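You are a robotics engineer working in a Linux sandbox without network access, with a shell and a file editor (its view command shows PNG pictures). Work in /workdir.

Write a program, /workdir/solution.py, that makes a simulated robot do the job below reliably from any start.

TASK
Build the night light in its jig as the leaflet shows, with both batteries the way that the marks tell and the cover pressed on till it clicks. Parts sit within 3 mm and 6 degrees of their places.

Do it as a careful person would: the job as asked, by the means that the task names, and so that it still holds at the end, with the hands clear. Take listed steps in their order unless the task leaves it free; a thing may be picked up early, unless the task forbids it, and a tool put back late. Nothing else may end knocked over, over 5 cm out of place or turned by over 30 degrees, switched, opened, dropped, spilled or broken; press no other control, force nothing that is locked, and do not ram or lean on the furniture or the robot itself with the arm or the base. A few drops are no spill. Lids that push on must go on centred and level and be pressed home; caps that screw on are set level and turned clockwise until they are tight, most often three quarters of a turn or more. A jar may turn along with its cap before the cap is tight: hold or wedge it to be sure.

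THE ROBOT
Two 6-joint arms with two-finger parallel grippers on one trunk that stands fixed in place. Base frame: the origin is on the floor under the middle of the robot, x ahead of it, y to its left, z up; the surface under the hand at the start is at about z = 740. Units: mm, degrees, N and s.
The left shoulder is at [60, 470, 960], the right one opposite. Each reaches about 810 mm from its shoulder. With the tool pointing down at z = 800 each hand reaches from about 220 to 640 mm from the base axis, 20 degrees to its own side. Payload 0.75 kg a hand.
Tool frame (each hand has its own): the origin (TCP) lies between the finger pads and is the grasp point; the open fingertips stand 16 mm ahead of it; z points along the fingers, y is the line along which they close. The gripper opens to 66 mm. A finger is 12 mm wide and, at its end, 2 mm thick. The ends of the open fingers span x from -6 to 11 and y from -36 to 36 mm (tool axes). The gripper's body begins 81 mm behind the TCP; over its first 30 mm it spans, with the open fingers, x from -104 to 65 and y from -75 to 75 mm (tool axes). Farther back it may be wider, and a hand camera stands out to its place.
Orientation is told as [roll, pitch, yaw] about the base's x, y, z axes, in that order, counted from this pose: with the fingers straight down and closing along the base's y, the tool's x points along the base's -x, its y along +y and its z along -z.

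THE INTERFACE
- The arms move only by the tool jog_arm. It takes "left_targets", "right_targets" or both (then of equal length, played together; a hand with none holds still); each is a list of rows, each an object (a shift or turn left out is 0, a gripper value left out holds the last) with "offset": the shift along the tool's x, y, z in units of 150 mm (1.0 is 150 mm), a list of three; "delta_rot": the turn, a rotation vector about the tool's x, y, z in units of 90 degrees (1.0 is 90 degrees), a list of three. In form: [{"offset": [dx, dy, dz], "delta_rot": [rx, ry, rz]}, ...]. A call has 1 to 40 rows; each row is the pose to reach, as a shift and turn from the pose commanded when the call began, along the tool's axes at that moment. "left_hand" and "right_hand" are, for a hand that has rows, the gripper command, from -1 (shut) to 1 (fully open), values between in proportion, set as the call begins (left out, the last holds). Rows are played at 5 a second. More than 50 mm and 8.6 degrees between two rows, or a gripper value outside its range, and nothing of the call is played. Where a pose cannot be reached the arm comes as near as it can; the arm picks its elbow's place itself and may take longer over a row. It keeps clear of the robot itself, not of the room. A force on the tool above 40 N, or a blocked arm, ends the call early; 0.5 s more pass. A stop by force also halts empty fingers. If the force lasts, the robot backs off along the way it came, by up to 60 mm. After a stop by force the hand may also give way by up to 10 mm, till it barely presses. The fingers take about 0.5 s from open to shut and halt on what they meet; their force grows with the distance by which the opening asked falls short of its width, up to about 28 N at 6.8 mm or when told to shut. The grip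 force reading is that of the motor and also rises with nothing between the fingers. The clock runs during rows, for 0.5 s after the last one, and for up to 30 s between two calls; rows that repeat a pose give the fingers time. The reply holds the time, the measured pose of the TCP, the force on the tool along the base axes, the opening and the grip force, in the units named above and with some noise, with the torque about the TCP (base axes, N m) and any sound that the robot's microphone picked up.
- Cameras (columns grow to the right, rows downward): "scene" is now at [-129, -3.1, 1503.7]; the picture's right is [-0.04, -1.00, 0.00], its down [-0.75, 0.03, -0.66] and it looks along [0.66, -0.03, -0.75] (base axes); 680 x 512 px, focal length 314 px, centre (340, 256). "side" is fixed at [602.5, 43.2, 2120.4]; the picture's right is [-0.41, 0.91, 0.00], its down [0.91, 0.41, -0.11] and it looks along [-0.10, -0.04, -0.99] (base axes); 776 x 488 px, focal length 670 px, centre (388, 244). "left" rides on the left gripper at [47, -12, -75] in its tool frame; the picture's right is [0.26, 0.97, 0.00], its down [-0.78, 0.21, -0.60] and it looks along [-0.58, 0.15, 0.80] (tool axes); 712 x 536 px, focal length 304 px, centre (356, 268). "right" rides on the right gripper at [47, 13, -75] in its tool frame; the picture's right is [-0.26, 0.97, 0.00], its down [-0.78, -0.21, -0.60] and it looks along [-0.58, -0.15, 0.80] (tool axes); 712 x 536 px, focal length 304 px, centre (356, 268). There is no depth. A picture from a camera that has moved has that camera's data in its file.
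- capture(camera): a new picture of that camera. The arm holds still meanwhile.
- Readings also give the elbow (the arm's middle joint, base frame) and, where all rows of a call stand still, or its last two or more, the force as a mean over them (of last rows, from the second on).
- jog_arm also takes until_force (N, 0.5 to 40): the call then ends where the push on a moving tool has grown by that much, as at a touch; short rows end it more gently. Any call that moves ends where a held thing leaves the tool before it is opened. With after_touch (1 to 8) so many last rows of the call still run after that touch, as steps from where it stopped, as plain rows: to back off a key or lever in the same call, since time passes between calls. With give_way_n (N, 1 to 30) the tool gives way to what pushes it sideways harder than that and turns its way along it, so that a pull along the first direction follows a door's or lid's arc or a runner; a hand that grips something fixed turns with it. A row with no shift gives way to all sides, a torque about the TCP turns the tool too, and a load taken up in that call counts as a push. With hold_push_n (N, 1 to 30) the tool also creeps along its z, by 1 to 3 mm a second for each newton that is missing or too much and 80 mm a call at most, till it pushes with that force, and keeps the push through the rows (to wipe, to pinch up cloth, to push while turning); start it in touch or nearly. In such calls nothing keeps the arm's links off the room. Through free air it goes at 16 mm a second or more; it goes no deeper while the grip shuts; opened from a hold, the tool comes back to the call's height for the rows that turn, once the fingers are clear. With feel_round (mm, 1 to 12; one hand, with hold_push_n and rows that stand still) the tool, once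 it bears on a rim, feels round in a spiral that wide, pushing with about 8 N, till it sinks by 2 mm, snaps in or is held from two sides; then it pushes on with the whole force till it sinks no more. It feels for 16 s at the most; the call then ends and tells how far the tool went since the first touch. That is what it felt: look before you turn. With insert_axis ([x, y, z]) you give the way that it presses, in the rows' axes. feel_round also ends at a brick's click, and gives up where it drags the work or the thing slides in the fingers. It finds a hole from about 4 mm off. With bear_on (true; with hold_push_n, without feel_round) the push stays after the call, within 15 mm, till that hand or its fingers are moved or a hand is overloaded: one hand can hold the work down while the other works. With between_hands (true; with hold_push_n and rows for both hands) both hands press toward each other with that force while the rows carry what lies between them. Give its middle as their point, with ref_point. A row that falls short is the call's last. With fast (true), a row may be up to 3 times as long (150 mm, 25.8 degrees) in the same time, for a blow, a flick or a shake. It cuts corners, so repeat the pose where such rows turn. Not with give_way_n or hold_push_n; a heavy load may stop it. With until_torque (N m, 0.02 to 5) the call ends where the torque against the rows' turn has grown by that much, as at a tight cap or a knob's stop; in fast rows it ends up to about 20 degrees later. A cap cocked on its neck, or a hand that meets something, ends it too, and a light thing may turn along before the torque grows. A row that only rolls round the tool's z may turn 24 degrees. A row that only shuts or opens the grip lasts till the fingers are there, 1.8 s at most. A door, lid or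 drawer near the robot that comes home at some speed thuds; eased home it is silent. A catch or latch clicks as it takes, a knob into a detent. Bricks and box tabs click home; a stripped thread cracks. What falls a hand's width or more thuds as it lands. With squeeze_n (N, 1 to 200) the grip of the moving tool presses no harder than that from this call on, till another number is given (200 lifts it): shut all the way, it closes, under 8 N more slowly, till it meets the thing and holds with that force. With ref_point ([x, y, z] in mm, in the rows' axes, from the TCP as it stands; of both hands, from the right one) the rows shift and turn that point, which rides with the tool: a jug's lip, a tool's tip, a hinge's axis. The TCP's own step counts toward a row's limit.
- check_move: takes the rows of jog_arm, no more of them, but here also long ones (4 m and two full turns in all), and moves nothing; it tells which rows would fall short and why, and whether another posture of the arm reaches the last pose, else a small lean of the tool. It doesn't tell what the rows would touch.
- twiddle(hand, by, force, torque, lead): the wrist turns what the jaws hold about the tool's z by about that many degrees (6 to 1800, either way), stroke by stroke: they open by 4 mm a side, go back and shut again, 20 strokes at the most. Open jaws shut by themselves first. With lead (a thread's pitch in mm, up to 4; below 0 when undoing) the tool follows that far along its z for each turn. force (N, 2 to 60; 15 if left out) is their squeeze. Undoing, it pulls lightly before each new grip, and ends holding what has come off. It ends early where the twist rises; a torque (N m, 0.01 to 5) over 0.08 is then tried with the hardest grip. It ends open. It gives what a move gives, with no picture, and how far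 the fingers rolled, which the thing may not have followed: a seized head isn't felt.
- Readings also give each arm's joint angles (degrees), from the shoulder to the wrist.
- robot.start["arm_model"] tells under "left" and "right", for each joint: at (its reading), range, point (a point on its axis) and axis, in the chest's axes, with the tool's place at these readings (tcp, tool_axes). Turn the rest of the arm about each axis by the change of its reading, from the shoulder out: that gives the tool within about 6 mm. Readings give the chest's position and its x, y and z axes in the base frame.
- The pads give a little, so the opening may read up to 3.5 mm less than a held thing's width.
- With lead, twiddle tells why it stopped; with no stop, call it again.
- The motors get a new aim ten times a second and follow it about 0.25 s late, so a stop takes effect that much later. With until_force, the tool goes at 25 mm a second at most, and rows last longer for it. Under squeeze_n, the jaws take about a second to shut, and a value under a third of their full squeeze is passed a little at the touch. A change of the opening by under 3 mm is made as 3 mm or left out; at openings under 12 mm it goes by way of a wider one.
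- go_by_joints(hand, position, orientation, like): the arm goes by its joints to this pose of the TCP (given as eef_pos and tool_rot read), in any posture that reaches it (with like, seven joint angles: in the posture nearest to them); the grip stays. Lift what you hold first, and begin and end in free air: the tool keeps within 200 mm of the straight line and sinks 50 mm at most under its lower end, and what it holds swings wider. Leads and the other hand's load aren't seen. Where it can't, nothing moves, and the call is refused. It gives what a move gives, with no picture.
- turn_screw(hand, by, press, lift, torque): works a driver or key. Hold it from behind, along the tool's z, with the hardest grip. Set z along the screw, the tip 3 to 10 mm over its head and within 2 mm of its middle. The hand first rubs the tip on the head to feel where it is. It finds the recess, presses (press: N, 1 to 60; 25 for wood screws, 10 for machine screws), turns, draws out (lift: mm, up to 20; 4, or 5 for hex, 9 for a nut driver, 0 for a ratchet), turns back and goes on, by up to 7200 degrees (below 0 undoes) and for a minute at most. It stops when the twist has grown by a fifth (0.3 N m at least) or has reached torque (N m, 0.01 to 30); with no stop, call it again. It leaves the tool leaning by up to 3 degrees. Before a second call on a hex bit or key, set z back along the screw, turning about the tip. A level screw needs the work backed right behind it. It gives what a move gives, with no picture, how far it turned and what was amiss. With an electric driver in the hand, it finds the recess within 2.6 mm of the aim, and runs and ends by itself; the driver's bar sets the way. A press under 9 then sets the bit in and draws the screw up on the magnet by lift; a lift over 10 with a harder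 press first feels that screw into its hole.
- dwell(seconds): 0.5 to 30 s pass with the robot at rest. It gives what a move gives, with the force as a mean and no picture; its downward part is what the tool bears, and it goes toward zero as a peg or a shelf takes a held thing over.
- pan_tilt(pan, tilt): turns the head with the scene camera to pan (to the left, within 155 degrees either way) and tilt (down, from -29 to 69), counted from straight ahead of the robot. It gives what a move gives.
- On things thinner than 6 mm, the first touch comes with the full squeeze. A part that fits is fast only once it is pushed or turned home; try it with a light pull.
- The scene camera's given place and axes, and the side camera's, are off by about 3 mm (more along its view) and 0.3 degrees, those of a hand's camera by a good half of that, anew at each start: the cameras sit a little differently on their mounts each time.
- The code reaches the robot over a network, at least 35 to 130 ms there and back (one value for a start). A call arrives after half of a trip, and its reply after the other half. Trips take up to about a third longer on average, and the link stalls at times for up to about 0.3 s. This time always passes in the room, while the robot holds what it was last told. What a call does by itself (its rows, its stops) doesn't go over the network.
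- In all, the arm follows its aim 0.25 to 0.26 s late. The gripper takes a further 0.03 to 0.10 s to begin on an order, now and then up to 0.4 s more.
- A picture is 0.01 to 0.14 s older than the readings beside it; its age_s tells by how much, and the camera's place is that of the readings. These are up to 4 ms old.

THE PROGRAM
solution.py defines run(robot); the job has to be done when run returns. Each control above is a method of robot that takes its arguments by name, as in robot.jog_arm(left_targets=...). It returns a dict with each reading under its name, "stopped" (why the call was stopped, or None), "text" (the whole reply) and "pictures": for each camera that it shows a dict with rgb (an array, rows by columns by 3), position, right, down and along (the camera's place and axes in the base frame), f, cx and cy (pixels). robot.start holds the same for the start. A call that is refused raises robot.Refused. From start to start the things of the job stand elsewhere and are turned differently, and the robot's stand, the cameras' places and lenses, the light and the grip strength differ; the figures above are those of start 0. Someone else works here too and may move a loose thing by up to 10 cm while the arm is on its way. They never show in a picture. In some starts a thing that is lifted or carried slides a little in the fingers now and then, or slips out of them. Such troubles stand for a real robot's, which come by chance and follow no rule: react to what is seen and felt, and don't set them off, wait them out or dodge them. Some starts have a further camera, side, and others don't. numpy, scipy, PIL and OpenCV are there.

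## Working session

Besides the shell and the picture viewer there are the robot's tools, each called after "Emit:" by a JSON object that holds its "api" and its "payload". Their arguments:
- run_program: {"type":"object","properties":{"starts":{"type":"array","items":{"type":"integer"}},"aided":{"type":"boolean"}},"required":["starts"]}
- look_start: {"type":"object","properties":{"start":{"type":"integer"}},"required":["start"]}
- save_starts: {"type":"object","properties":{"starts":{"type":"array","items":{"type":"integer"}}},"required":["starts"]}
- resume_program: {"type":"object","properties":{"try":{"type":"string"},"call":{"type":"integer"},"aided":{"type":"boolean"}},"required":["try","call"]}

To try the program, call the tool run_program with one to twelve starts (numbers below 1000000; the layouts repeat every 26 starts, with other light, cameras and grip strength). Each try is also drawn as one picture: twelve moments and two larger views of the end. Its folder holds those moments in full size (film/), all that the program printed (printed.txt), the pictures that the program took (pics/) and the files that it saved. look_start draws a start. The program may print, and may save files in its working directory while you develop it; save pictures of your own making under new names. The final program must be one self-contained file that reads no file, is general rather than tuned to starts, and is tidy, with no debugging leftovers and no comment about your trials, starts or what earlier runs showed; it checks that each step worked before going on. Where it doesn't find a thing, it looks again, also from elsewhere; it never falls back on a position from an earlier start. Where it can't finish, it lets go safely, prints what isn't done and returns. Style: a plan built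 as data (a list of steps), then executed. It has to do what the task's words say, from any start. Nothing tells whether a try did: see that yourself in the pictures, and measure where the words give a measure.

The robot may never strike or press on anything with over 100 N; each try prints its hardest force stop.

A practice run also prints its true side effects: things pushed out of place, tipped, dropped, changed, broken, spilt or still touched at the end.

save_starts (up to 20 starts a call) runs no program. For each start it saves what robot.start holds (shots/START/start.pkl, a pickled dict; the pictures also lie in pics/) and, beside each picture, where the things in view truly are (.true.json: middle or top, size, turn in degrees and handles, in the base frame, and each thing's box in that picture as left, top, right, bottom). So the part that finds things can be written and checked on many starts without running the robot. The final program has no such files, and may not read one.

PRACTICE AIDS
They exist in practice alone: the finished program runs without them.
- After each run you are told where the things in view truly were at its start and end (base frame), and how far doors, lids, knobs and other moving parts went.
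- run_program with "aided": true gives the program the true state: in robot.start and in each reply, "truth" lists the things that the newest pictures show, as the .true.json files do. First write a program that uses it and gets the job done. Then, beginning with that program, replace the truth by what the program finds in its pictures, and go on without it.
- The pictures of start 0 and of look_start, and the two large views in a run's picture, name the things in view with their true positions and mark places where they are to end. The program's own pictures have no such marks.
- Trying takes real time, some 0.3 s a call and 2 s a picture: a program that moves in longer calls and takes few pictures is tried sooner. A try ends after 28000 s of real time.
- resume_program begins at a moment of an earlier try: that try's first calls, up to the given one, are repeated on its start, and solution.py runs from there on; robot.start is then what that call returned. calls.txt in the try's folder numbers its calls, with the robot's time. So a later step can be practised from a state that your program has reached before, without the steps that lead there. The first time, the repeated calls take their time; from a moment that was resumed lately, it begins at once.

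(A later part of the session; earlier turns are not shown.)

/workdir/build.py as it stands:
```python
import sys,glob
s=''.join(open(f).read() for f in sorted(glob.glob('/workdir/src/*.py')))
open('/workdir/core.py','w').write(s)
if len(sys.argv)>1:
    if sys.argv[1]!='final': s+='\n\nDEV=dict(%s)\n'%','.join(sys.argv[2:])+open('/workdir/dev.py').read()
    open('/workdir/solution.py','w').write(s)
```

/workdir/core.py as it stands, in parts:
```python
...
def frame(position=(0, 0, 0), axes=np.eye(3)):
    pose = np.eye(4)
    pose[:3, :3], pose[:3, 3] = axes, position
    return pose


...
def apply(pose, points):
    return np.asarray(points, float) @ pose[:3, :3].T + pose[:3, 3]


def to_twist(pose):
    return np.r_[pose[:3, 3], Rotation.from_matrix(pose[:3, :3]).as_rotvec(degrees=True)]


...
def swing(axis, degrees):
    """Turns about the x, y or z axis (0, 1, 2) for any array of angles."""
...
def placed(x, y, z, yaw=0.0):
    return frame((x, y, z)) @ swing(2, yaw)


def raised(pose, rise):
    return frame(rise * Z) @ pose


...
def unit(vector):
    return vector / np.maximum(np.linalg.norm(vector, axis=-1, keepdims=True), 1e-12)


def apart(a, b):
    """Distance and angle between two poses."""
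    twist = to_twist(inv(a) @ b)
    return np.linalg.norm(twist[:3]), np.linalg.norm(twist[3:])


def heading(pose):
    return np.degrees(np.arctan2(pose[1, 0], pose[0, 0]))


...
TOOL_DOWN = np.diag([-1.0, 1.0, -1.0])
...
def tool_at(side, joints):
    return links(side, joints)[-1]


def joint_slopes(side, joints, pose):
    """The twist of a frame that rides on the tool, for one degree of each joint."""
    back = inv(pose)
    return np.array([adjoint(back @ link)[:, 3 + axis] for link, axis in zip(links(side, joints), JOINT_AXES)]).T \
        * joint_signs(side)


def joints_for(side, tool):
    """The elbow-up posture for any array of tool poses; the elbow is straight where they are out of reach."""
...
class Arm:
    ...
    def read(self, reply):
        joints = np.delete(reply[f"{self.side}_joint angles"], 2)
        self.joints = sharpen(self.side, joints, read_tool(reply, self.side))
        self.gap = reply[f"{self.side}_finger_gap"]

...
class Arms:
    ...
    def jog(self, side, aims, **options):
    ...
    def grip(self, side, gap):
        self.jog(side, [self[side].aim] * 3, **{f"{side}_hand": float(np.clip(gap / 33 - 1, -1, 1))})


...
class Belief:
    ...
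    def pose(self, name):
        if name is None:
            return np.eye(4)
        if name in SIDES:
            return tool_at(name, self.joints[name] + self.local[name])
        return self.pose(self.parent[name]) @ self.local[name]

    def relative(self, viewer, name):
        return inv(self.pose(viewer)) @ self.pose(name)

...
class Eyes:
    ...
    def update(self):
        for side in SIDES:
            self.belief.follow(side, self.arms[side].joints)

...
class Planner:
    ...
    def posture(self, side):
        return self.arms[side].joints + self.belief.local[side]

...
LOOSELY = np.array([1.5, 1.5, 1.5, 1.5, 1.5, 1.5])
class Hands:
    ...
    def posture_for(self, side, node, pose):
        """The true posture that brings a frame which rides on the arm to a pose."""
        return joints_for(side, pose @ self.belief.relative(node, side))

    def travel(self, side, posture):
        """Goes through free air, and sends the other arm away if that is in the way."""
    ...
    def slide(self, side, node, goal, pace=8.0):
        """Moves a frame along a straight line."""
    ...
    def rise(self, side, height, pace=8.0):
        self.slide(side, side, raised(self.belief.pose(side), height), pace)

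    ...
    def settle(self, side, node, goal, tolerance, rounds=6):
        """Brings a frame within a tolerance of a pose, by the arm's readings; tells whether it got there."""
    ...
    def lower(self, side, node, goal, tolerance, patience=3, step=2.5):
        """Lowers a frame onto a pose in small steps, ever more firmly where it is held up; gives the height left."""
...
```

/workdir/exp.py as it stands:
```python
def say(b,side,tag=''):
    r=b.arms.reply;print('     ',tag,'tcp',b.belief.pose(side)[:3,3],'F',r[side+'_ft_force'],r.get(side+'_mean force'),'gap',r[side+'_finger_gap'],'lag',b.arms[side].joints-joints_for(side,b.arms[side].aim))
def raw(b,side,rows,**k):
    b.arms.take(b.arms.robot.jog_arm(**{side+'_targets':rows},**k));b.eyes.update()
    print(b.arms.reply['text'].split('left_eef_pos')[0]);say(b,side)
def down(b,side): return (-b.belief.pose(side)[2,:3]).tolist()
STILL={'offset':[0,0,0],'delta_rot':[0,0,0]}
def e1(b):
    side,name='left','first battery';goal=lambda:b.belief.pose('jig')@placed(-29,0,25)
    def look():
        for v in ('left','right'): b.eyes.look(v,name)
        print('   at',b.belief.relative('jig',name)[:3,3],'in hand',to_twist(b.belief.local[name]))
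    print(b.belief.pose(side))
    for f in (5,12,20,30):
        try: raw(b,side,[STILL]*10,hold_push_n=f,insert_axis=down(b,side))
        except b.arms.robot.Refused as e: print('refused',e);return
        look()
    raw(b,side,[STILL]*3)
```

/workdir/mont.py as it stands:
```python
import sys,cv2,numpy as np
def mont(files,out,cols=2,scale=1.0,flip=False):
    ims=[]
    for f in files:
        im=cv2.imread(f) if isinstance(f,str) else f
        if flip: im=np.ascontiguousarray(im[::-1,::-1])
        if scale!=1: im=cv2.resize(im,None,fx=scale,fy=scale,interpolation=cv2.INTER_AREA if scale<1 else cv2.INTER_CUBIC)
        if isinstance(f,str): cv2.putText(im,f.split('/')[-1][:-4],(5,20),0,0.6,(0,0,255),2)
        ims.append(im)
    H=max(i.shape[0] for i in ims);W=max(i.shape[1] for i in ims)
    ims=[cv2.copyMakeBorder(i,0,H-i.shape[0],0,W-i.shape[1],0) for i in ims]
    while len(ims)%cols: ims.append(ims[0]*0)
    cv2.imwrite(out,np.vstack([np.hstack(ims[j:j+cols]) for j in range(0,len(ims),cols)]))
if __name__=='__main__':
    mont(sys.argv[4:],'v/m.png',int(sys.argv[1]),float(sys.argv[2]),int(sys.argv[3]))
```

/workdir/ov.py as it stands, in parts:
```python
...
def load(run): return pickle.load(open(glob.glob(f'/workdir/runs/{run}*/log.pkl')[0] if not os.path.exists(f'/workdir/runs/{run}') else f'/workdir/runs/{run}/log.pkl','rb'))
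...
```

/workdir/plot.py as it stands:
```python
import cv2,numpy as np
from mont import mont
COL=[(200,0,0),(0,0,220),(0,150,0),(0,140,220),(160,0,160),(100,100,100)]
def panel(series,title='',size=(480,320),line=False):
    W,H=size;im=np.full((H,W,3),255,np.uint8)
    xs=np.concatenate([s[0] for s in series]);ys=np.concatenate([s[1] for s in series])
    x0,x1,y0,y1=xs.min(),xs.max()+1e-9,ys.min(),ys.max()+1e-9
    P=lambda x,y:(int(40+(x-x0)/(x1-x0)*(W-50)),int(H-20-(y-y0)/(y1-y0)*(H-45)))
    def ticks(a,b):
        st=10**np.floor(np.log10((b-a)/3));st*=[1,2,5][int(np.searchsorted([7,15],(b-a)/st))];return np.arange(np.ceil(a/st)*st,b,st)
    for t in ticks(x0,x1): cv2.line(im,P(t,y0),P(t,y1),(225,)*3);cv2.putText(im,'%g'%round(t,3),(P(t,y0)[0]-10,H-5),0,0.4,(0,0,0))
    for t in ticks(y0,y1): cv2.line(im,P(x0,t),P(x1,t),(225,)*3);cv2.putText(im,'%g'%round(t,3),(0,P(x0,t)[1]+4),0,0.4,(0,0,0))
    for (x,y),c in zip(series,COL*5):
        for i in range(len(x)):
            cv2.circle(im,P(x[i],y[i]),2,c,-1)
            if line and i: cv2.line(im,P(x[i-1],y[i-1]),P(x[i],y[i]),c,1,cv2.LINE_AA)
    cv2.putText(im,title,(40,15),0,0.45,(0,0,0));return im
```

Emit:
{"api": "resume_program", "payload": {"try": "010_start0", "call": 75, "aided": true}}

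```text
start 0: the program ran to its end; ended at 121 s after 13 calls; force stops 1, the hardest at 40 N; side effects: lamp chassis is still touched; lamp cell is still touched; picture: runs/012_start0/film.png
truly, at the start (base frame, mm): light bar middle [550.0, 260.0, 759.0], turned -90.0 degrees; meadow pane middle [485.0, -250.0, 776.0], turned -90.0 degrees; mountain pane middle [550.0, -250.0, 795.0], turned -90.0 degrees; sun pane middle [615.0, -250.0, 814.0], turned -90.0 degrees; battery middle [443.0, 81.0, 747.0], turned 162.0 degrees; battery middle [453.0, 10.0, 747.0], turned -8.0 degrees; wooden cover middle [620.0, 260.0, 769.0], turned -89.0 degrees
truly, at the end (base frame, mm): light bar middle [550.0, 260.0, 759.0], turned -90.0 degrees; meadow pane middle [485.0, -250.0, 776.0], turned -90.0 degrees; mountain pane middle [550.0, -250.0, 795.0], turned -90.0 degrees; sun pane middle [615.0, -250.0, 814.0], turned -90.0 degrees; battery middle [541.0, 28.0, 769.0], turned -91.0 degrees; battery middle [453.0, 10.0, 747.0], turned -8.0 degrees; wooden cover middle [620.0, 260.0, 769.0], turned -89.0 degrees; night light chassis middle [541.0, -1.0, 764.0], turned -90.0 degrees; leaflet middle [876.0, -5.0, 873.0], turned -82.0 degrees
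  1.42  0.32 -0.22 -0.73  0.02]
 look 0 (#77) left
    first battery True share 0.83 of 68 surprise 0.7 moved [-0.1  0.   0.   0.  -0.2 -0. ] vs truth [ 3.1 -4.4  0.2] -1.2
 look 1 (#78) right
    first battery True share 1.00 of 30 surprise 0.5 moved [-0.   0.   0.1 -0.  -0.1  0. ] vs truth [ 3.  -4.4  0.3] -1.2
   at [-28.2    1.5   29.08] in hand [  6.04  -0.23  14.8  171.74  -0.48  21.04]
   #79 jog_arm None |  | None
t: 114.3

       tcp [539.34  34.71 780.23] F [-6.5, 5.5, 14.5] [-5.03, 5.12, 13.73] gap 12.7 lag [ 0.04  1.42  0.53 -0.24 -1.23  0.01]
 look 2 (#80) left
    first battery True share 0.80 of 68 surprise 0.8 moved [-0.1 -0.   0.  -0.1 -0.2 -0. ] vs truth [ 3.1 -4.4 -0.3] -1.3
 look 3 (#81) right
    first battery True share 0.91 of 29 surprise 0.6 moved [-0.   0.   0.1 -0.  -0.1  0. ] vs truth [ 3.1 -4.4 -0.2] -1.3
   at [-28.15   1.53  28.67] in hand [  5.99  -0.24  14.66 171.69  -0.47  20.63]
   #82 jog_arm None |  | None
t: 117.4

       tcp [540.93  32.68 775.77] F [-19.4, 16.9, 21.4] [-14.65, 13.13, 19.02] gap 12.7 lag [ 0.08  2.09  0.45 -0.23 -2.64  0.  ]
 look 4 (#83) left
    first battery True share 0.79 of 76 surprise 1.2 moved [-1.6 -0.9  5.9 -0.2  0.9  1.3] vs truth [ 2.2 -4.3  1.7] 0.1
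 look 5 (#84) right
    first battery True share 0.94 of 20 surprise 1.2 moved [-0.  -0.  -0.7 -0.1  0.9  0. ] vs truth [ 2.3 -4.2  1. ] 0.3
   at [-28.26   0.78  28.85] in hand [  5.53   0.05   9.11 171.13  -2.3   23.43]
   #85 jog_arm stopped in row 4 (left hand): the force on the tool passed its limit at 40 N (the readings are from after the stop); the commanded pose is now the measured one |  | None
t: 119.2

       tcp [540.66  32.84 775.61] F [-2.6, 2.9, 2.6] [-19.61, 17.31, 24.24] gap 12.7 lag [ 0.14  2.08  0.44 -0.53 -2.53  0.21]
 look 6 (#86) left
    first battery True share 0.83 of 76 surprise 0.2 moved [ 0.   0.   0.9 -0.2 -0.9 -0. ] vs truth [ 1.9 -4.2  1.7] 0.1
 look 7 (#87) right
    first battery True share 0.91 of 21 surprise 1.1 moved [-0.  -0.  -0.7 -0.1  0.8 -0. ] vs truth [ 2.1 -4.2  1.1] 0.3
   at [-28.35   0.55  28.94] in hand [  5.55   0.02   8.79 170.96  -2.26  23.19]
t: 120.9

       tcp [540.47  32.85 775.69] F [1.5, -0.3, 3.4] [0.65, -0.76, 2.5] gap 12.7 lag [ 0.12  2.04  0.5  -0.42 -2.55  0.22]
left offsets [-0.14  0.04 -0.04  1.12 -1.33  0.82] mount [ 0.49 -0.1  -1.67  0.05  0.02 -0.05]
right offsets [ 0.51  0.18 -0.08 -2.51 -0.08  0.7 ] mount [ 0.17  1.66 -0.91  0.05 -0.15  0.19]
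calls 88 pictures 8 real 37 cpu 2
```

```bash
cd /workdir && head -20 runs/012_start0/printed.txt; python ov.py 012 2 3 6 7 at=first scale=4 size=760x500 lines=0
```

```text
resumed at call 75
[[ -0.12  -0.93   0.36 538.51]
 [ -0.94  -0.01  -0.34  34.79]
 [  0.31  -0.38  -0.87 781.75]
 [  0.     0.     0.     1.  ]]
   #76 jog_arm None |  | None
t: 111.2

       tcp [539.    34.86 780.71] F [-0.6, 1.1, 9.2] [0.65, 0.05, 7.24] gap 12.7 lag [ 0.04  1.42  0.32 -0.22 -0.73  0.02]
 look 0 (#77) left
    first battery True share 0.83 of 68 surprise 0.7 moved [-0.1  0.   0.   0.  -0.2 -0. ] vs truth [ 3.1 -4.4  0.2] -1.2
 look 1 (#78) right
    first battery True share 1.00 of 30 surprise 0.5 moved [-0.   0.   0.1 -0.  -0.1  0. ] vs truth [ 3.  -4.4  0.3] -1.2
   at [-28.2    1.5   29.08] in hand [  6.04  -0.23  14.8  171.74  -0.48  21.04]
   #79 jog_arm None |  | None
t: 114.3

       tcp [539.34  34.71 780.23] F [-6.5, 5.5, 14.5] [-5.03, 5.12, 13.73] gap 12.7 lag [ 0.04  1.42  0.53 -0.24 -1.23  0.01]
 look 2 (#80) left
    first battery True share 0.80 of 68 surprise 0.8 moved [-0.1 -0.   0.  -0.1 -0.2 -0. ] vs truth [ 3.1 -4.4 -0.3] -1.3Traceback (most recent call last):
  File "/workdir/ov.py", line 34, in <module>
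    l=L[int(a)];e,view,pic=restore(l,opts.get('key','after'))
      ^
NameError: name 'L' is not defined
```

View /workdir/v/m.png

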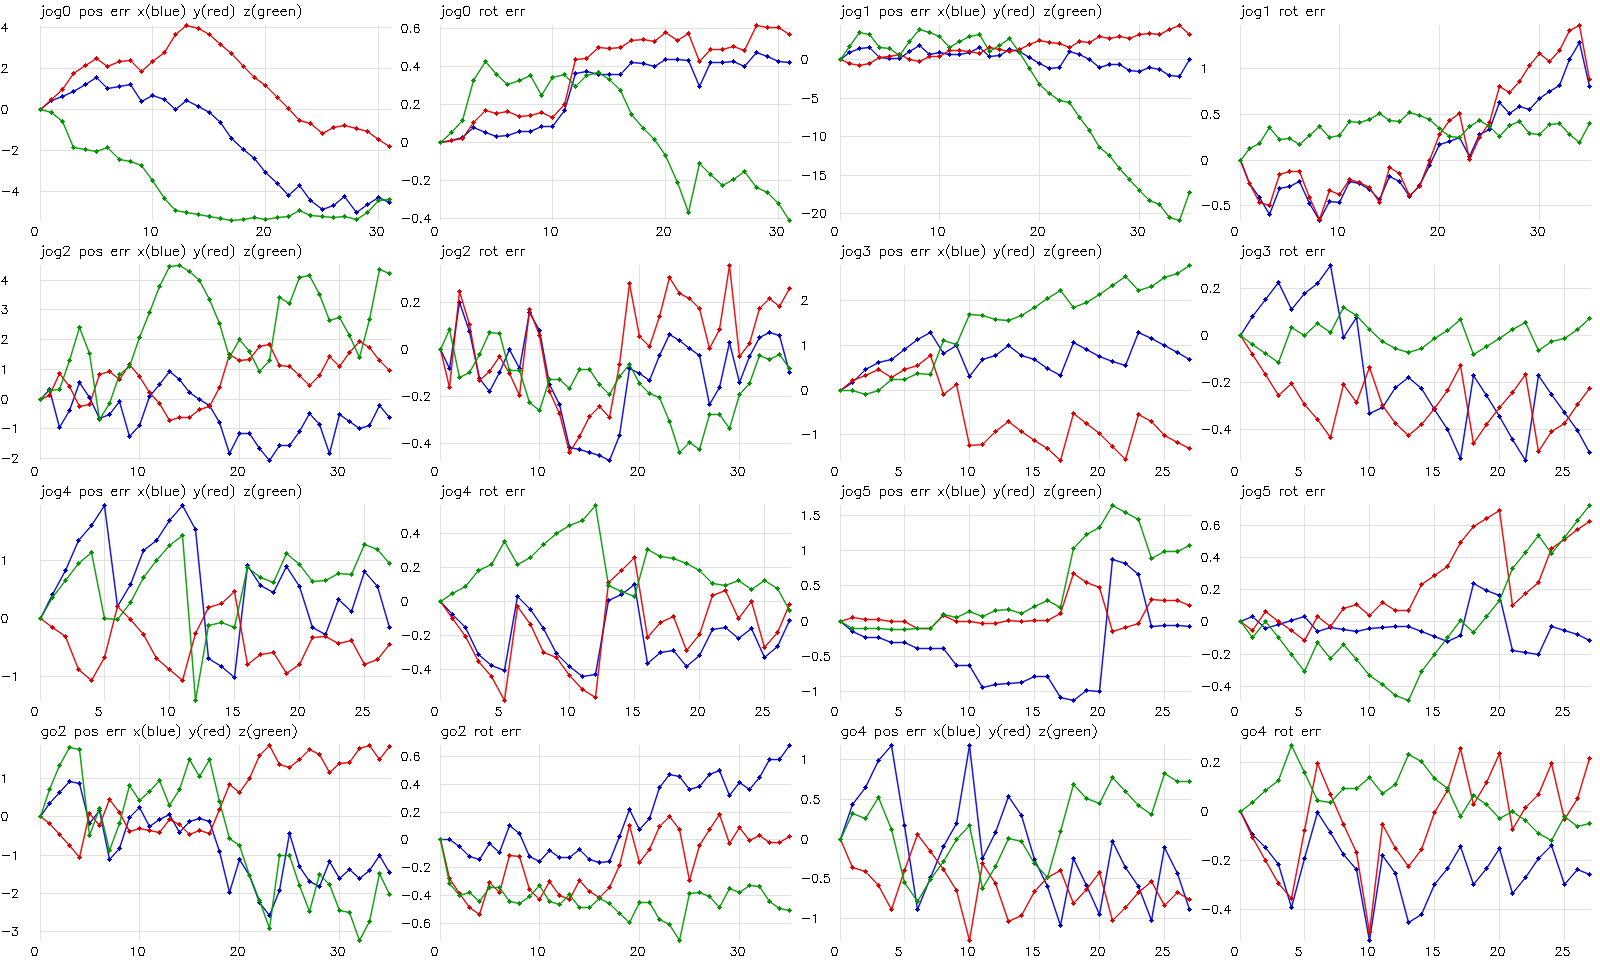

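```bash
cd /workdir && python ov.py 012_ 2 3 6 7 at=first scale=4 size=760x500 lines=0
```

```text
(no output)
```

View /workdir/v/m.png

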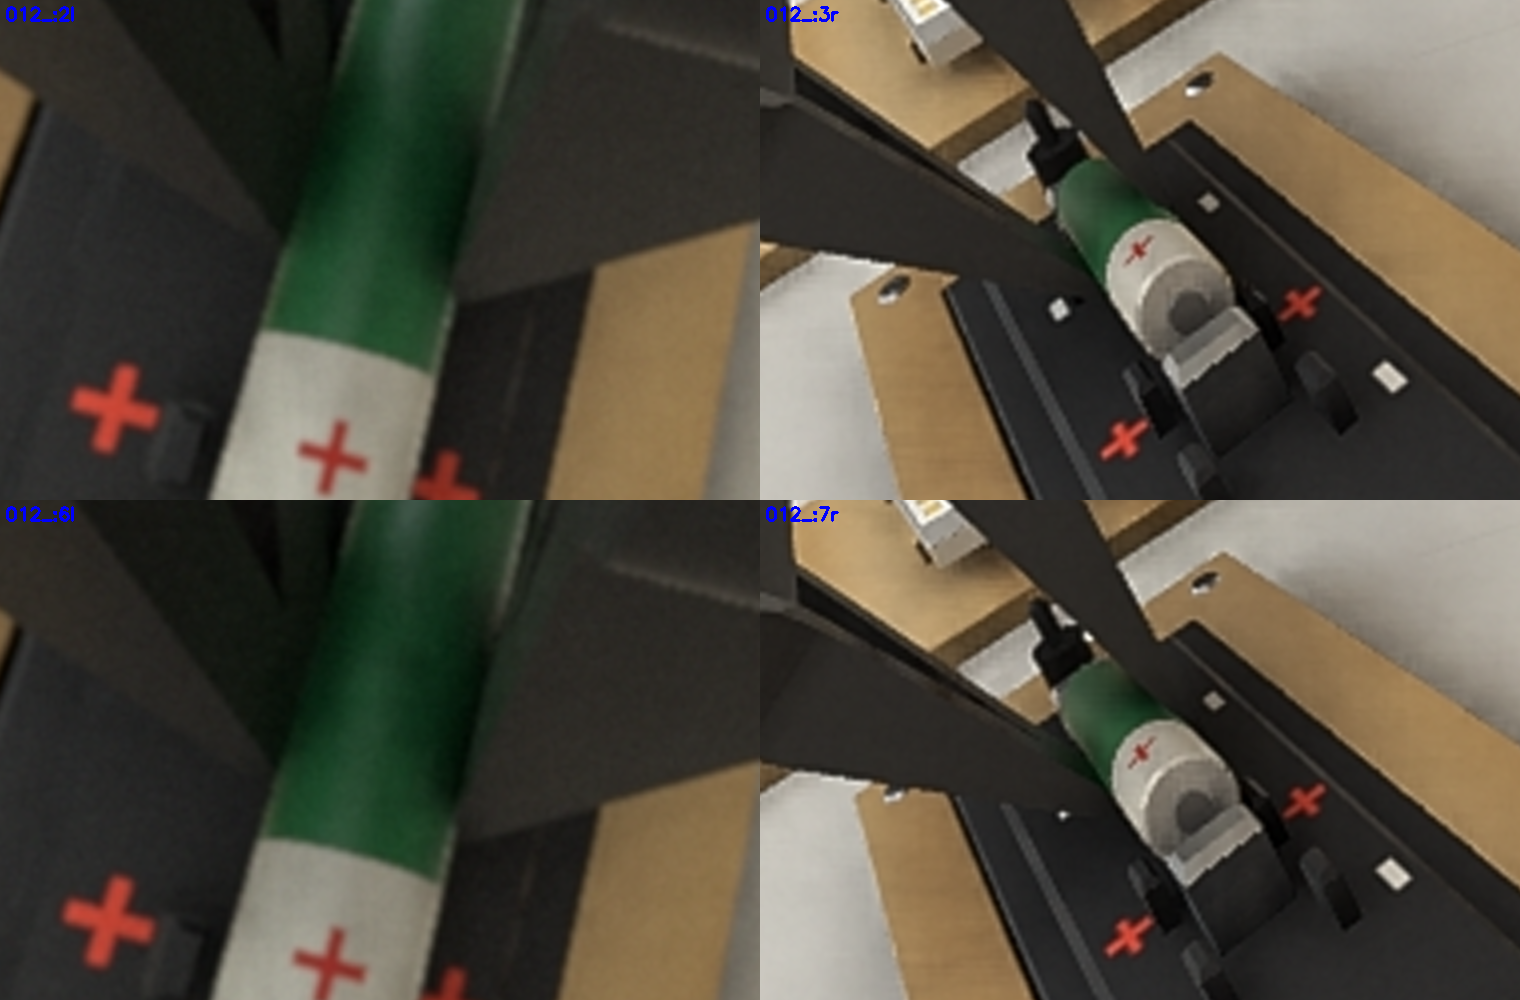

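```bash
cd /workdir && cat >> exp.py <<'E'
def sync(b,side):
    b.arms.go(side,b.arms[side].joints);b.eyes.update()
def e2(b):
    side,name='left','first battery';H=b.hands;hand='left hand'
    def look():
        for v in ('left','right'): b.eyes.look(v,name)
        print('   at',to_twist(b.belief.relative('jig',name)))
    b.arms.grip(side,5)
    say(b,side)
    def tool(rise):
        P=placed(*b.belief.pose(name)[:3,3],heading(b.belief.pose('jig')))
        T=P@swing(1,-15)@frame(axes=TOOL_DOWN)
        c=[T,T@swing(2,180)];T=min(c,key=lambda t:apart(t,b.belief.pose(hand))[1])
        tips=apply(T,[(-2,0,16),(8,0,16)]);low=tips[np.argmin(tips[:,2])]
        return frame(P[:3,3]+(6.5+rise)*Z-low)@T
    print(b.belief.pose(hand),tool(0))
    H.slide(side,hand,tool(10));H.settle(side,hand,tool(4),np.array([1,.6,2,3,3,3]),4);look()
    H.lower(side,hand,tool(0),np.array([1,.6,2,3,3,3]),1)
    for f in (6,12,18,24,30):
        P=b.belief.pose(side);ax=joint_slopes(side,b.planner.posture(side),P)[:3,1]
        raw(b,side,[STILL]*15,hold_push_n=f,insert_axis=unit(ax).tolist())
        if b.arms.reply['heard'] or b.arms.reply['stopped']: break
    look()
    raw(b,side,[dict(STILL,offset=(-np.array(down(b,side))*k/150).tolist()) for k in (10,20,30,40,40)]);sync(b,side)
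    look()
    # identification on the table
    log=[]
    b.arms.grip(side,0)
    for p,lean in (((470,-10),30),((400,130),5)):
        az=np.degrees(np.arctan2(p[1]-470,p[0]-60))
        T=placed(*p,740,az)@swing(1,-lean)@frame(axes=TOOL_DOWN)@swing(2,180)@frame((-3,0,-16))
        if abs(H.posture_for(side,hand,T)[5])>100: T=T@swing(2,180)
        if p[1]<0: T=frame((-70,-40,0))@T
        H.travel(side,H.posture_for(side,hand,raised(T,40)));H.slide(side,hand,raised(T,6));H.lower(side,hand,T,LOOSELY,2)
        cmd=joints_for(side,b.arms[side].aim)
        def go(c):
            b.arms.jog(side,tool_at(side,np.array([c,c,c])));b.eyes.update();r=b.arms.reply
            log.append((p,c.copy(),b.arms[side].joints.copy(),r[side+'_ft_force'],r[side+'_torque']));say(b,side)
        try:
            for k in range(4): cmd[1]+=0.45;go(cmd)
            for j,st in ((2,.4),(4,.6),(0,.4),(3,.6)):
                for sg in (1,1,1,-1,-1,-1,-1,-1,-1,1,1,1): cmd[j]+=sg*st;go(cmd)
            for k in range(4): cmd[1]-=0.45;go(cmd)
        except Trouble: pass
        H.rise(side,50)
    pickle.dump(log,open('ident.pkl','wb'))
E
python build.py dev "resume=('010_start0',25)" "exp='e2'"
```

```text
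(no output)
```

Emit:
{"api": "resume_program", "payload": {"try": "010_start0", "call": 79, "aided": true}}

```text
start 0: the program ran to its end; ended at 126 s after 10 calls; force stops 0; side effects: lamp cell is still touched; picture: runs/013_start0/film.png
truly, at the start (base frame, mm): light bar middle [550.0, 260.0, 759.0], turned -90.0 degrees; meadow pane middle [485.0, -250.0, 776.0], turned -90.0 degrees; mountain pane middle [550.0, -250.0, 795.0], turned -90.0 degrees; sun pane middle [615.0, -250.0, 814.0], turned -90.0 degrees; battery middle [443.0, 81.0, 747.0], turned 162.0 degrees; battery middle [453.0, 10.0, 747.0], turned -8.0 degrees; wooden cover middle [620.0, 260.0, 769.0], turned -89.0 degrees
truly, at the end (base frame, mm): light bar middle [550.0, 260.0, 759.0], turned -90.0 degrees; meadow pane middle [485.0, -250.0, 776.0], turned -90.0 degrees; mountain pane middle [550.0, -250.0, 795.0], turned -90.0 degrees; sun pane middle [615.0, -250.0, 814.0], turned -90.0 degrees; battery middle [541.0, 28.0, 769.0], turned -91.0 degrees; battery middle [453.0, 10.0, 747.0], turned -8.0 degrees; wooden cover middle [620.0, 260.0, 769.0], turned -89.0 degrees; night light chassis middle [540.0, -1.0, 764.0], turned -90.0 degrees; leaflet middle [876.0, -5.0, 873.0], turned -82.0 degrees
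resumed at call 79
       tcp [537.12  37.03 808.92] F [7.6, -8.7, -4.5] [6.46, -6.88, -4.23] gap 5.3 lag [0.26 2.21 0.58 0.01 0.12 0.  ]
[[ -0.11  -0.93   0.36 537.53]
 [ -0.95  -0.01  -0.32  36.89]
 [  0.3   -0.37  -0.88 809.  ]
 [  0.     0.     0.     1.  ]] [[ -0.01  -1.    -0.   543.4 ]
 [ -0.97   0.01  -0.26  26.33]
 [  0.26   0.    -0.97 793.58]
 [  0.     0.     0.     1.  ]]
   settle left hand False in 4 err [-5.07  2.21 13.03 -4.44 -3.98  0.02]
 look 0 (#86) left
    first battery True share 0.76 of 39 surprise 0.7 moved [-0.2 -0.1  0.1 -0.4  0.   0.1] vs truth [ 2.2 -3.7  0.2] -0.3
 look 1 (#87) right
    first battery True share 0.96 of 39 surprise 0.4 moved [ 0.   0.  -0.1  0.1 -0.2  0.1] vs truth [ 2.3 -3.7  0. ] -0.3
   at [-28.74   0.77  29.85  14.02  -4.14  -0.41]
   #89 jog_arm None |  | None
t: 126.3

       tcp [542.34  28.92 790.74] F [7.2, -5.3, 9.7] [9.01, -7.04, 5.21] gap 6.2 lag [ 0.03 -2.47 11.39  0.64 -7.73 -1.4 ]
Traceback (most recent call last):
  File "solution.py", line 1613, in run
    try: (resumed if 'resume' in DEV else _run)(Spy(robot))
         ~~~~~~~~~~~~~~~~~~~~~~~~~~~~~~~~~~~~~~^^^^^^^^^^^^
  File "solution.py", line 1608, in resumed
    exec(open('/workdir/exp.py').read(),globals());globals()[DEV['exp']](b)
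                                                   ~~~~~~~~~~~~~~~~~~~~~^^^
  File "<string>", line 40, in e2
KeyError: 'heard'

left offsets [-0.14  0.04 -0.02  1.1  -1.33  0.87] mount [ 0.48 -0.11 -1.67  0.05  0.03 -0.05]
right offsets [ 0.52  0.19 -0.09 -2.51 -0.09  0.68] mount [ 0.15  1.66 -0.92  0.05 -0.14  0.2 ]
calls 89 pictures 2 real 24 cpu 1
```

```bash
cd /workdir && grep -v '^$' runs/013_start0/printed.txt | cut -c1-200
```

```text
resumed at call 79
       tcp [537.12  37.03 808.92] F [7.6, -8.7, -4.5] [6.46, -6.88, -4.23] gap 5.3 lag [0.26 2.21 0.58 0.01 0.12 0.  ]
[[ -0.11  -0.93   0.36 537.53]
 [ -0.95  -0.01  -0.32  36.89]
 [  0.3   -0.37  -0.88 809.  ]
 [  0.     0.     0.     1.  ]] [[ -0.01  -1.    -0.   543.4 ]
 [ -0.97   0.01  -0.26  26.33]
 [  0.26   0.    -0.97 793.58]
 [  0.     0.     0.     1.  ]]
   settle left hand False in 4 err [-5.07  2.21 13.03 -4.44 -3.98  0.02]
 look 0 (#86) left
    first battery True share 0.76 of 39 surprise 0.7 moved [-0.2 -0.1  0.1 -0.4  0.   0.1] vs truth [ 2.2 -3.7  0.2] -0.3
 look 1 (#87) right
    first battery True share 0.96 of 39 surprise 0.4 moved [ 0.   0.  -0.1  0.1 -0.2  0.1] vs truth [ 2.3 -3.7  0. ] -0.3
   at [-28.74   0.77  29.85  14.02  -4.14  -0.41]
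   #89 jog_arm None |  | None
t: 126.3
       tcp [542.34  28.92 790.74] F [7.2, -5.3, 9.7] [9.01, -7.04, 5.21] gap 6.2 lag [ 0.03 -2.47 11.39  0.64 -7.73 -1.4 ]
Traceback (most recent call last):
  File "solution.py", line 1613, in run
    try: (resumed if 'resume' in DEV else _run)(Spy(robot))
         ~~~~~~~~~~~~~~~~~~~~~~~~~~~~~~~~~~~~~~^^^^^^^^^^^^
  File "solution.py", line 1608, in resumed
    exec(open('/workdir/exp.py').read(),globals());globals()[DEV['exp']](b)
                                                   ~~~~~~~~~~~~~~~~~~~~~^^^
  File "<string>", line 40, in e2
KeyError: 'heard'
left offsets [-0.14  0.04 -0.02  1.1  -1.33  0.87] mount [ 0.48 -0.11 -1.67  0.05  0.03 -0.05]
right offsets [ 0.52  0.19 -0.09 -2.51 -0.09  0.68] mount [ 0.15  1.66 -0.92  0.05 -0.14  0.2 ]
calls 89 pictures 2 real 24 cpu 1
```

```bash
cd /workdir && python - <<'E'
s=open('exp.py').read()
a=s.index("        P=placed(*b.belief.pose(name)[:3,3],heading");z=s.index("    print(b.belief.pose(hand),tool(0))")
s=s[:a]+"""        c=b.belief.pose(name)[:3,3];T=frame(axes=T0[:3,:3]);up=unit(np.cross(b.belief.pose('jig')[:3,0],T0[:3,1]));up*=np.sign(up[2])
        tips=apply(T,[(-2,0,16),(8,0,16)]);low=tips[np.argmin(tips@up)]
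        return frame(c+6.5*up+rise*Z-low)@T
"""+s[z:]
s=s.replace("    b.arms.grip(side,5)\n","    b.arms.grip(side,5);T0=b.belief.pose(hand)\n").replace("b.arms.reply['heard']","b.arms.reply.get('heard')")
open('exp.py','w').write(s)
E
python build.py dev "resume=('010_start0',25)" "exp='e2'"
```

```text
(no output)
```

Emit:
{"api": "resume_program", "payload": {"try": "010_start0", "call": 79, "aided": true}}

```text
start 0: the program ran to its end; ended at 238 s after 97 calls; force stops 1, the hardest at 40 N; side effects: none; picture: runs/014_start0/film.png
truly, at the start (base frame, mm): light bar middle [550.0, 260.0, 759.0], turned -90.0 degrees; meadow pane middle [485.0, -250.0, 776.0], turned -90.0 degrees; mountain pane middle [550.0, -250.0, 795.0], turned -90.0 degrees; sun pane middle [615.0, -250.0, 814.0], turned -90.0 degrees; battery middle [443.0, 81.0, 747.0], turned 162.0 degrees; battery middle [453.0, 10.0, 747.0], turned -8.0 degrees; wooden cover middle [620.0, 260.0, 769.0], turned -89.0 degrees
truly, at the end (base frame, mm): light bar middle [550.0, 260.0, 759.0], turned -90.0 degrees; meadow pane middle [485.0, -250.0, 776.0], turned -90.0 degrees; mountain pane middle [550.0, -250.0, 795.0], turned -90.0 degrees; sun pane middle [615.0, -250.0, 814.0], turned -90.0 degrees; battery middle [540.0, 29.0, 765.0], turned -90.0 degrees; battery middle [453.0, 10.0, 747.0], turned -8.0 degrees; wooden cover middle [620.0, 260.0, 769.0], turned -89.0 degrees; night light chassis middle [540.0, 0.0, 764.0], turned -90.0 degrees; leaflet middle [876.0, -5.0, 873.0], turned -82.0 degrees
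.16, 3.89] gap 0.0 lag [ 1.12 -0.43 -0.01  1.17  0.06 -0.23]
       tcp [395.27 132.73 756.6 ] F [-2.6, -0.3, 5.0] [-2.26, -0.4, 4.1] gap 0.0 lag [ 0.72 -0.43 -0.01  1.17  0.06 -0.23]
       tcp [395.22 132.62 756.6 ] F [-3.4, 1.3, 4.6] [-3.02, 2.09, 4.22] gap 0.0 lag [ 0.39 -0.43 -0.02  0.98  0.06 -0.23]
       tcp [395.25 132.8  756.57] F [-2.5, 2.9, 4.1] [-2.88, 2.62, 4.75] gap 0.0 lag [ 0.31 -0.43 -0.02  0.59  0.09 -0.51]
       tcp [395.07 132.6  756.59] F [-2.9, 3.3, 3.7] [-2.26, 3.16, 4.32] gap 0.2 lag [ 0.23 -0.43 -0.02  0.38  0.09 -0.53]
       tcp [395.28 132.69 756.63] F [0.9, 1.7, 3.8] [2.65, -0.9, 4.22] gap 0.2 lag [ 0.05 -0.43 -0.01  0.28  0.07 -0.44]
       tcp [395.34 132.7  756.63] F [-2.6, 3.4, 4.2] [-2.21, 3.09, 3.85] gap 0.0 lag [ 0.13 -0.43 -0.02  0.61  0.06 -0.51]
       tcp [395.3  132.67 756.62] F [-3.1, 3.0, 3.5] [-3.18, 2.97, 4.2] gap 0.0 lag [ 0.2  -0.43 -0.02  0.99  0.06 -0.5 ]
       tcp [395.27 132.74 756.59] F [-3.4, 2.5, 3.6] [-3.5, 2.11, 3.99] gap 0.0 lag [ 0.25 -0.42 -0.03  1.41  0.09 -0.51]
       tcp [395.2  132.65 756.56] F [-3.3, 2.2, 3.8] [-3.63, 2.31, 4.34] gap 0.2 lag [ 0.59 -0.42 -0.03  0.88  0.08 -0.14]
       tcp [395.24 132.68 756.56] F [-4.4, 1.8, 5.0] [-3.97, 1.49, 3.91] gap 0.2 lag [ 0.61 -0.42 -0.03  1.4   0.08 -0.41]
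       tcp [395.13 132.44 756.64] F [-4.7, 1.8, 4.5] [-3.23, 0.57, 4.57] gap 0.5 lag [ 0.89 -0.43 -0.04  1.15  0.07 -0.42]
       tcp [395.11 132.48 756.64] F [-4.0, 1.6, 4.3] [-3.83, 1.62, 4.49] gap 0.2 lag [ 0.73 -0.43 -0.03  1.07  0.08 -0.43]
       tcp [395.11 132.48 756.64] F [-3.2, 2.7, 4.8] [-3.3, 2.37, 4.16] gap 0.2 lag [ 0.73 -0.43 -0.03  0.47  0.08 -0.43]
       tcp [395.22 132.43 756.64] F [-3.3, 2.8, 5.3] [-2.88, 2.97, 4.2] gap 0.0 lag [ 0.64 -0.41 -0.07  0.16  0.11 -0.32]
       tcp [395.39 132.51 756.63] F [2.8, -2.7, 2.4] [1.44, -1.49, 2.51] gap 0.0 lag [ 0.44  0.03 -0.05  0.78  0.05 -0.54]
       tcp [395.4  132.59 756.62] F [1.6, -1.7, -3.4] [0.85, -1.78, -1.97] gap 0.0 lag [ 0.44  0.48 -0.04  0.77  0.05 -0.54]
       tcp [396.3  131.58 757.14] F [6.7, -7.6, -5.3] [1.78, -1.83, -4.4] gap 0.0 lag [ 0.44  0.87 -0.02  0.8  -0.32 -0.5 ]
       tcp [396.28 132.26 759.54] F [2.9, -4.1, -5.0] [1.8, -2.72, -5.16] gap 0.0 lag [ 0.39  1.03 -0.05  0.78  0.18 -0.52]
left offsets [-0.15  0.06 -0.06  1.1  -1.32  0.84] mount [ 0.49 -0.11 -1.67  0.05  0.02 -0.05]
right offsets [ 0.51  0.2  -0.1  -2.52 -0.08  0.7 ] mount [ 0.15  1.66 -0.91  0.04 -0.14  0.2 ]
calls 176 pictures 6 real 183 cpu 2
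```

```bash
cd /workdir && grep -v '^$' runs/014_start0/printed.txt | cut -c1-200 | head -70
```

```text
resumed at call 79
       tcp [537.12  37.03 808.92] F [7.6, -8.7, -4.5] [6.23, -6.63, -4.26] gap 5.3 lag [0.26 2.21 0.58 0.01 0.12 0.  ]
[[ -0.11  -0.93   0.36 537.53]
 [ -0.95  -0.01  -0.32  36.89]
 [  0.3   -0.37  -0.88 809.  ]
 [  0.     0.     0.     1.  ]] [[ -0.11  -0.93   0.36 535.03]
 [ -0.95  -0.01  -0.32  27.45]
 [  0.3   -0.37  -0.88 791.76]
 [  0.     0.     0.     1.  ]]
   settle left hand False in 4 err [-1.41  0.5   0.05 -0.11  0.62 -0.25]
 look 0 (#86) left
    first battery True share 0.83 of 45 surprise 0.6 moved [ 0.3 -0.1  3.1  0.1  1.8  0.3] vs truth [ 1.5 -3.9  3.1] 0.3
 look 1 (#87) right
    first battery True share 0.97 of 34 surprise 1.5 moved [-0.1 -0.  -3.2 -0.1 -2.1  0.2] vs truth [ 2.3 -3.8  0. ] -0.1
   at [-28.66   0.72  29.84  14.53  -4.37  -0.1 ]
   #90 jog_arm None |  | None
t: 125.4
       tcp [535.51  26.03 789.8 ] F [0.0, 0.7, 9.0] [-0.67, 1.29, 8.75] gap 5.5 lag [-0.21  0.53  1.05  0.32 -0.99 -0.63]
   #91 jog_arm None |  | snap
t: 129.1
       tcp [535.22  25.19 784.77] F [-0.3, 0.0, 14.6] [-0.1, 0.15, 12.74] gap 5.8 lag [-0.15  0.51  2.56  0.24 -3.69 -0.42]
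 look 2 (#92) left
    first battery True share 0.92 of 53 surprise 1.1 moved [ 0.1 -1.4 -5.   0.6  1.7 -0.3] vs truth [ 2.2 -4.4  0.9] -1.0
 look 3 (#93) right
    first battery True share 1.00 of 25 surprise 0.8 moved [ 0.   0.  -0.7 -0.   0.1  0.1] vs truth [ 2.4 -4.4  0.2] -0.9
   at [-28.09   0.81  24.01  15.1   -2.52  -0.12]
t: 131.1
       tcp [526.77  32.65 785.37] F [6.1, -4.7, -4.6] None gap 5.3 lag [-0.09 -0.2   2.59  0.32  0.62 -0.34]
 look 4 (#96) left
    first battery True share 0.98 of 65 surprise 0.9 moved [-1.4 -1.1  2.8  0.9  4.4 -0.2] vs truth [ 1.7 -3.8  2.5] 0.1
 look 5 (#97) right
    first battery True share 0.96 of 29 surprise 1.4 moved [ 0.3 -0.  -2.1  0.9 -2.   0.3] vs truth [ 2.2 -4.   0.5] -0.2
   at [-29.45  -0.37  24.29  16.82  -0.14   0.28]
   travel #99 left [391. -41. 789.] q [58. 46. 76. -9. 29. 16.] short [-0.08 -0.14 -0.32 -0.11  0.18  0.52]
       tcp [392.74 -42.6  759.04] F [-9.3, 15.5, 13.8] [-8.92, 14.91, 13.82] gap 0.0 lag [ 0.02 -0.47  0.72  0.39  0.65 -0.54]
       tcp [392.67 -42.66 758.95] F [-6.8, 10.7, 18.5] [-6.99, 10.57, 18.26] gap 0.0 lag [ 0.08 -0.9   0.71  0.08  0.66 -0.23]
       tcp [392.56 -42.77 759.03] F [-11.8, 19.9, 22.3] [-12.25, 19.66, 22.69] gap 0.0 lag [ 0.12 -1.36  0.71 -0.12  0.66 -0.15]
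       tcp [392.76 -42.83 759.04] F [-12.2, 18.1, 26.8] [-12.4, 17.51, 26.42] gap 0.0 lag [ 0.05 -1.79  0.66  0.28  0.67 -0.46]
       tcp [392.78 -42.82 759.05] F [-13.5, 19.5, 28.4] [-12.98, 19.12, 27.83] gap 0.0 lag [ 0.04 -1.79  0.26  0.3   0.67 -0.54]
       tcp [392.72 -42.89 759.04] F [-9.1, 14.7, 28.0] [-10.03, 14.81, 27.67] gap 0.0 lag [ 0.11 -1.78 -0.15 -0.1   0.69 -0.32]
       tcp [392.66 -42.73 759.03] F [-8.6, 11.4, 27.0] [-7.7, 10.34, 27.53] gap 0.0 lag [ 0.12 -1.8  -0.49 -0.2   0.67 -0.03]
       tcp [392.78 -42.81 759.05] F [-12.5, 17.7, 25.7] [-11.85, 17.08, 27.3] gap 0.0 lag [ 0.05 -1.79 -0.14  0.29  0.68 -0.44]
       tcp [392.78 -42.77 759.09] F [-9.9, 14.4, 26.4] [-10.02, 15.17, 25.55] gap 0.0 lag [ 0.03 -1.79  0.22  0.41  0.75 -0.61]
       tcp [392.75 -42.75 759.  ] F [-14.1, 23.0, 25.5] [-15.07, 22.55, 25.72] gap 0.0 lag [ 0.04 -1.74  0.5   0.42  0.96 -0.61]
       tcp [392.69 -42.92 759.03] F [-15.7, 25.3, 26.4] [-16.08, 24.51, 26.33] gap 0.0 lag [ 0.08 -1.71  0.82  0.29  1.06 -0.53]
   #114 jog_arm stopped in row 2 (left hand): the force on the tool passed its limit at 40 N (the readings are from after the stop); the commanded pose is now the measured one |  | None
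   TROUBLE #114 the left arm was stopped: stopped in row 2 (left hand): the force on the tool passed its limit at 40 N (the readings are from after the stop); the commanded pose is now the measured on
   travel #116 left [396. 129. 804.] q [45. 34. 92.  0. 48. -0.] short [-0.18  1.31 -0.52 -0.72  0.68  0.37]
       tcp [396.92 130.22 768.33] F [-5.0, 4.4, 2.8] [-4.64, 5.05, 2.15] gap 0.0 lag [ 0.53 -0.77  0.56  0.69 -0.25 -0.41]
       tcp [396.46 130.94 764.69] F [-4.7, 4.8, 2.3] [-4.96, 4.65, 2.43] gap 0.0 lag [ 0.51 -0.76  0.51  0.68 -0.37 -0.42]
       tcp [395.17 132.12 760.22] F [-4.8, 4.1, 3.1] [-4.35, 3.89, 3.3] gap 0.0 lag [ 0.52 -0.67  0.52  0.7  -0.41 -0.32]
       tcp [394.62 132.84 757.37] F [-3.0, 2.0, 2.4] [-3.77, 2.78, 3.09] gap 0.0 lag [ 0.5  -0.76  0.47  0.7  -0.43 -0.33]
       tcp [394.52 132.95 756.58] F [0.5, -0.6, 2.3] [0.18, -0.71, 2.67] gap 0.0 lag [ 0.5  -0.67  0.11  0.7  -0.54 -0.33]
       tcp [394.59 132.97 756.51] F [0.4, -0.2, 3.4] [-0.1, -0.76, 3.38] gap 0.0 lag [ 0.5  -0.66 -0.3   0.69 -0.54 -0.33]
       tcp [394.55 133.02 756.47] F [4.7, -6.0, 7.6] [4.8, -5.16, 7.06] gap 0.0 lag [ 0.5  -0.69 -0.63  0.69 -0.64 -0.33]
       tcp [394.55 133.02 756.47] F [-0.3, 0.1, 3.8] [-0.36, -0.81, 4.04] gap 0.0 lag [ 0.5  -0.69 -0.23  0.69 -0.64 -0.33]
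       tcp [393.2  134.47 756.42] F [-1.7, 1.6, 4.5] [-3.43, 3.22, 4.47] gap 0.0 lag [ 0.49 -0.63  0.01  0.68  0.19 -0.33]
       tcp [393.19 134.4  756.43] F [-6.3, 5.9, 5.8] [-5.48, 5.25, 5.72] gap 0.0 lag [ 0.49 -0.63  0.4   0.69  0.19 -0.33]
       tcp [395.86 131.88 756.7 ] F [-1.2, 1.6, 1.4] [-2.46, 2.13, 1.68] gap 0.0 lag [ 0.48 -0.56  0.65  0.69 -0.63 -0.33]
       tcp [397.05 130.74 758.53] F [-6.4, 6.6, 2.3] [-7.09, 6.41, 2.5] gap 0.0 lag [ 0.48 -0.51  0.48  0.69 -0.02 -0.34]
       tcp [399.36 130.04 759.2 ] F [-3.4, 3.1, 1.5] [-5.45, 5.43, 2.36] gap 0.0 lag [ 0.36 -0.47  0.66  0.61 -0.23 -0.32]
       tcp [399.27 130.25 759.12] F [-4.6, 4.6, 2.4] [-1.49, 1.35, 1.98] gap 0.0 lag [ 0.36 -0.45  0.23  0.58 -0.14 -0.25]
       tcp [399.41 130.12 759.03] F [-2.0, 0.5, 2.2] [-1.17, 0.48, 2.28] gap 0.0 lag [ 0.36 -0.45 -0.15  0.58 -0.24 -0.25]
       tcp [397.29 131.21 757.54] F [0.0, -1.1, 1.0] [0.57, -1.65, 1.68] gap 0.0 lag [ 0.36 -0.43 -0.22  0.9  -0.24 -0.52]
       tcp [395.23 133.22 756.87] F [0.9, -2.4, 0.7] [0.46, -1.41, 1.26] gap 0.0 lag [ 0.36 -0.42 -0.13  0.89 -0.22 -0.52]
       tcp [395.15 135.05 756.53] F [1.6, -1.8, 1.5] [1.46, -1.27, 1.06] gap 0.0 lag [ 0.31 -0.4  -0.1   0.55 -0.5  -0.53]
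       tcp [393.77 136.51 756.33] F [0.3, 0.2, 1.9] [0.13, -0.09, 1.66] gap 0.0 lag [ 0.31 -0.39 -0.1   0.51 -0.53 -0.32]
       tcp [393.71 136.44 756.34] F [-0.9, -0.1, 2.2] [-0.89, 0.21, 3.3] gap 0.0 lag [ 0.23 -0.39 -0.1   0.82  0.07 -0.61]
       tcp [393.78 136.46 756.27] F [-2.9, 2.1, 3.9] [-2.32, 2.5, 3.95] gap 0.0 lag [ 0.23 -0.38 -0.11  0.81  0.66 -0.62]
       tcp [393.81 136.44 756.2 ] F [-0.2, 0.2, 8.6] [-0.41, -0.05, 7.65] gap 0.0 lag [ 0.23 -0.42 -0.01  0.81  1.08 -0.62]
```

```bash
cd /workdir && cat > an14.py <<'E'
from ov import *
from plot import panel
L=pickle.load(open('runs/014_start0/ident.pkl','rb'));R=[]
for p,c,q,F,M in L:
    T=tool_at('left',q);J=joint_slopes('left',q,frame(T[:3,3]))
    tau=J[:3].T@F*57.3/1000+J[3:].T@M
    R.append(np.r_[q-c,tau,p[0]]);
    if p[0]==470: print(q-c,tau,F,M)
R=np.array(R)
mont([panel([(R[R[:,12]==k,j],R[R[:,12]==k,6+j]) for k in(470,400)],'j%d'%j) for j in range(6)],'v/m.png',3)
E
python an14.py
```

```text
[ 0.02 -0.47  0.72  0.39  0.65 -0.54] [-0.33 -4.72  1.64  0.    1.87 -0.03] [-9.3, 15.5, 13.8] [-0.05, 0.07, -0.08]
[ 0.08 -0.9   0.71  0.08  0.66 -0.23] [-0.07 -8.18 -1.36 -0.12  0.98 -0.06] [-6.8, 10.7, 18.5] [0.4, 0.26, -0.02]
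[ 0.12 -1.36  0.71 -0.12  0.66 -0.15] [-0.55 -8.8   0.59 -0.06  2.05  0.  ] [-11.8, 19.9, 22.3] [0.0, 0.1, -0.04]
[ 0.05 -1.79  0.66  0.28  0.67 -0.46] [  0.23 -11.44  -1.04  -0.09   1.74  -0.06] [-12.2, 18.1, 26.8] [0.36, 0.22, -0.02]
[ 0.04 -1.79  0.26  0.3   0.67 -0.54] [  0.38 -12.14  -1.04  -0.04   1.8   -0.  ] [-13.5, 19.5, 28.4] [0.26, 0.16, 0.03]
[ 0.11 -1.78 -0.15 -0.1   0.69 -0.32] [ -0.25 -13.09  -3.04  -0.21   0.87  -0.02] [-9.1, 14.7, 28.0] [0.34, 0.23, 0.01]
[ 0.12 -1.8  -0.49 -0.2   0.67 -0.03] [  0.54 -13.38  -4.04  -0.1    0.12   0.04] [-8.6, 11.4, 27.0] [0.11, 0.08, 0.06]
[ 0.05 -1.79 -0.14  0.29  0.68 -0.44] [  0.5  -11.13  -1.05  -0.01   1.47  -0.  ] [-12.5, 17.7, 25.7] [0.07, 0.08, -0.01]
[ 0.03 -1.79  0.22  0.41  0.75 -0.61] [  0.19 -11.95  -2.3   -0.03   1.15   0.05] [-9.9, 14.4, 26.4] [0.43, 0.34, 0.08]
[ 0.04 -1.74  0.5   0.42  0.96 -0.61] [-0.43 -9.94  0.87 -0.02  2.46  0.02] [-14.1, 23.0, 25.5] [0.02, 0.12, -0.02]
[ 0.08 -1.71  0.82  0.29  1.06 -0.53] [-0.34 -9.87  1.58 -0.02  2.91 -0.02] [-15.7, 25.3, 26.4] [0.07, 0.13, -0.05]
```

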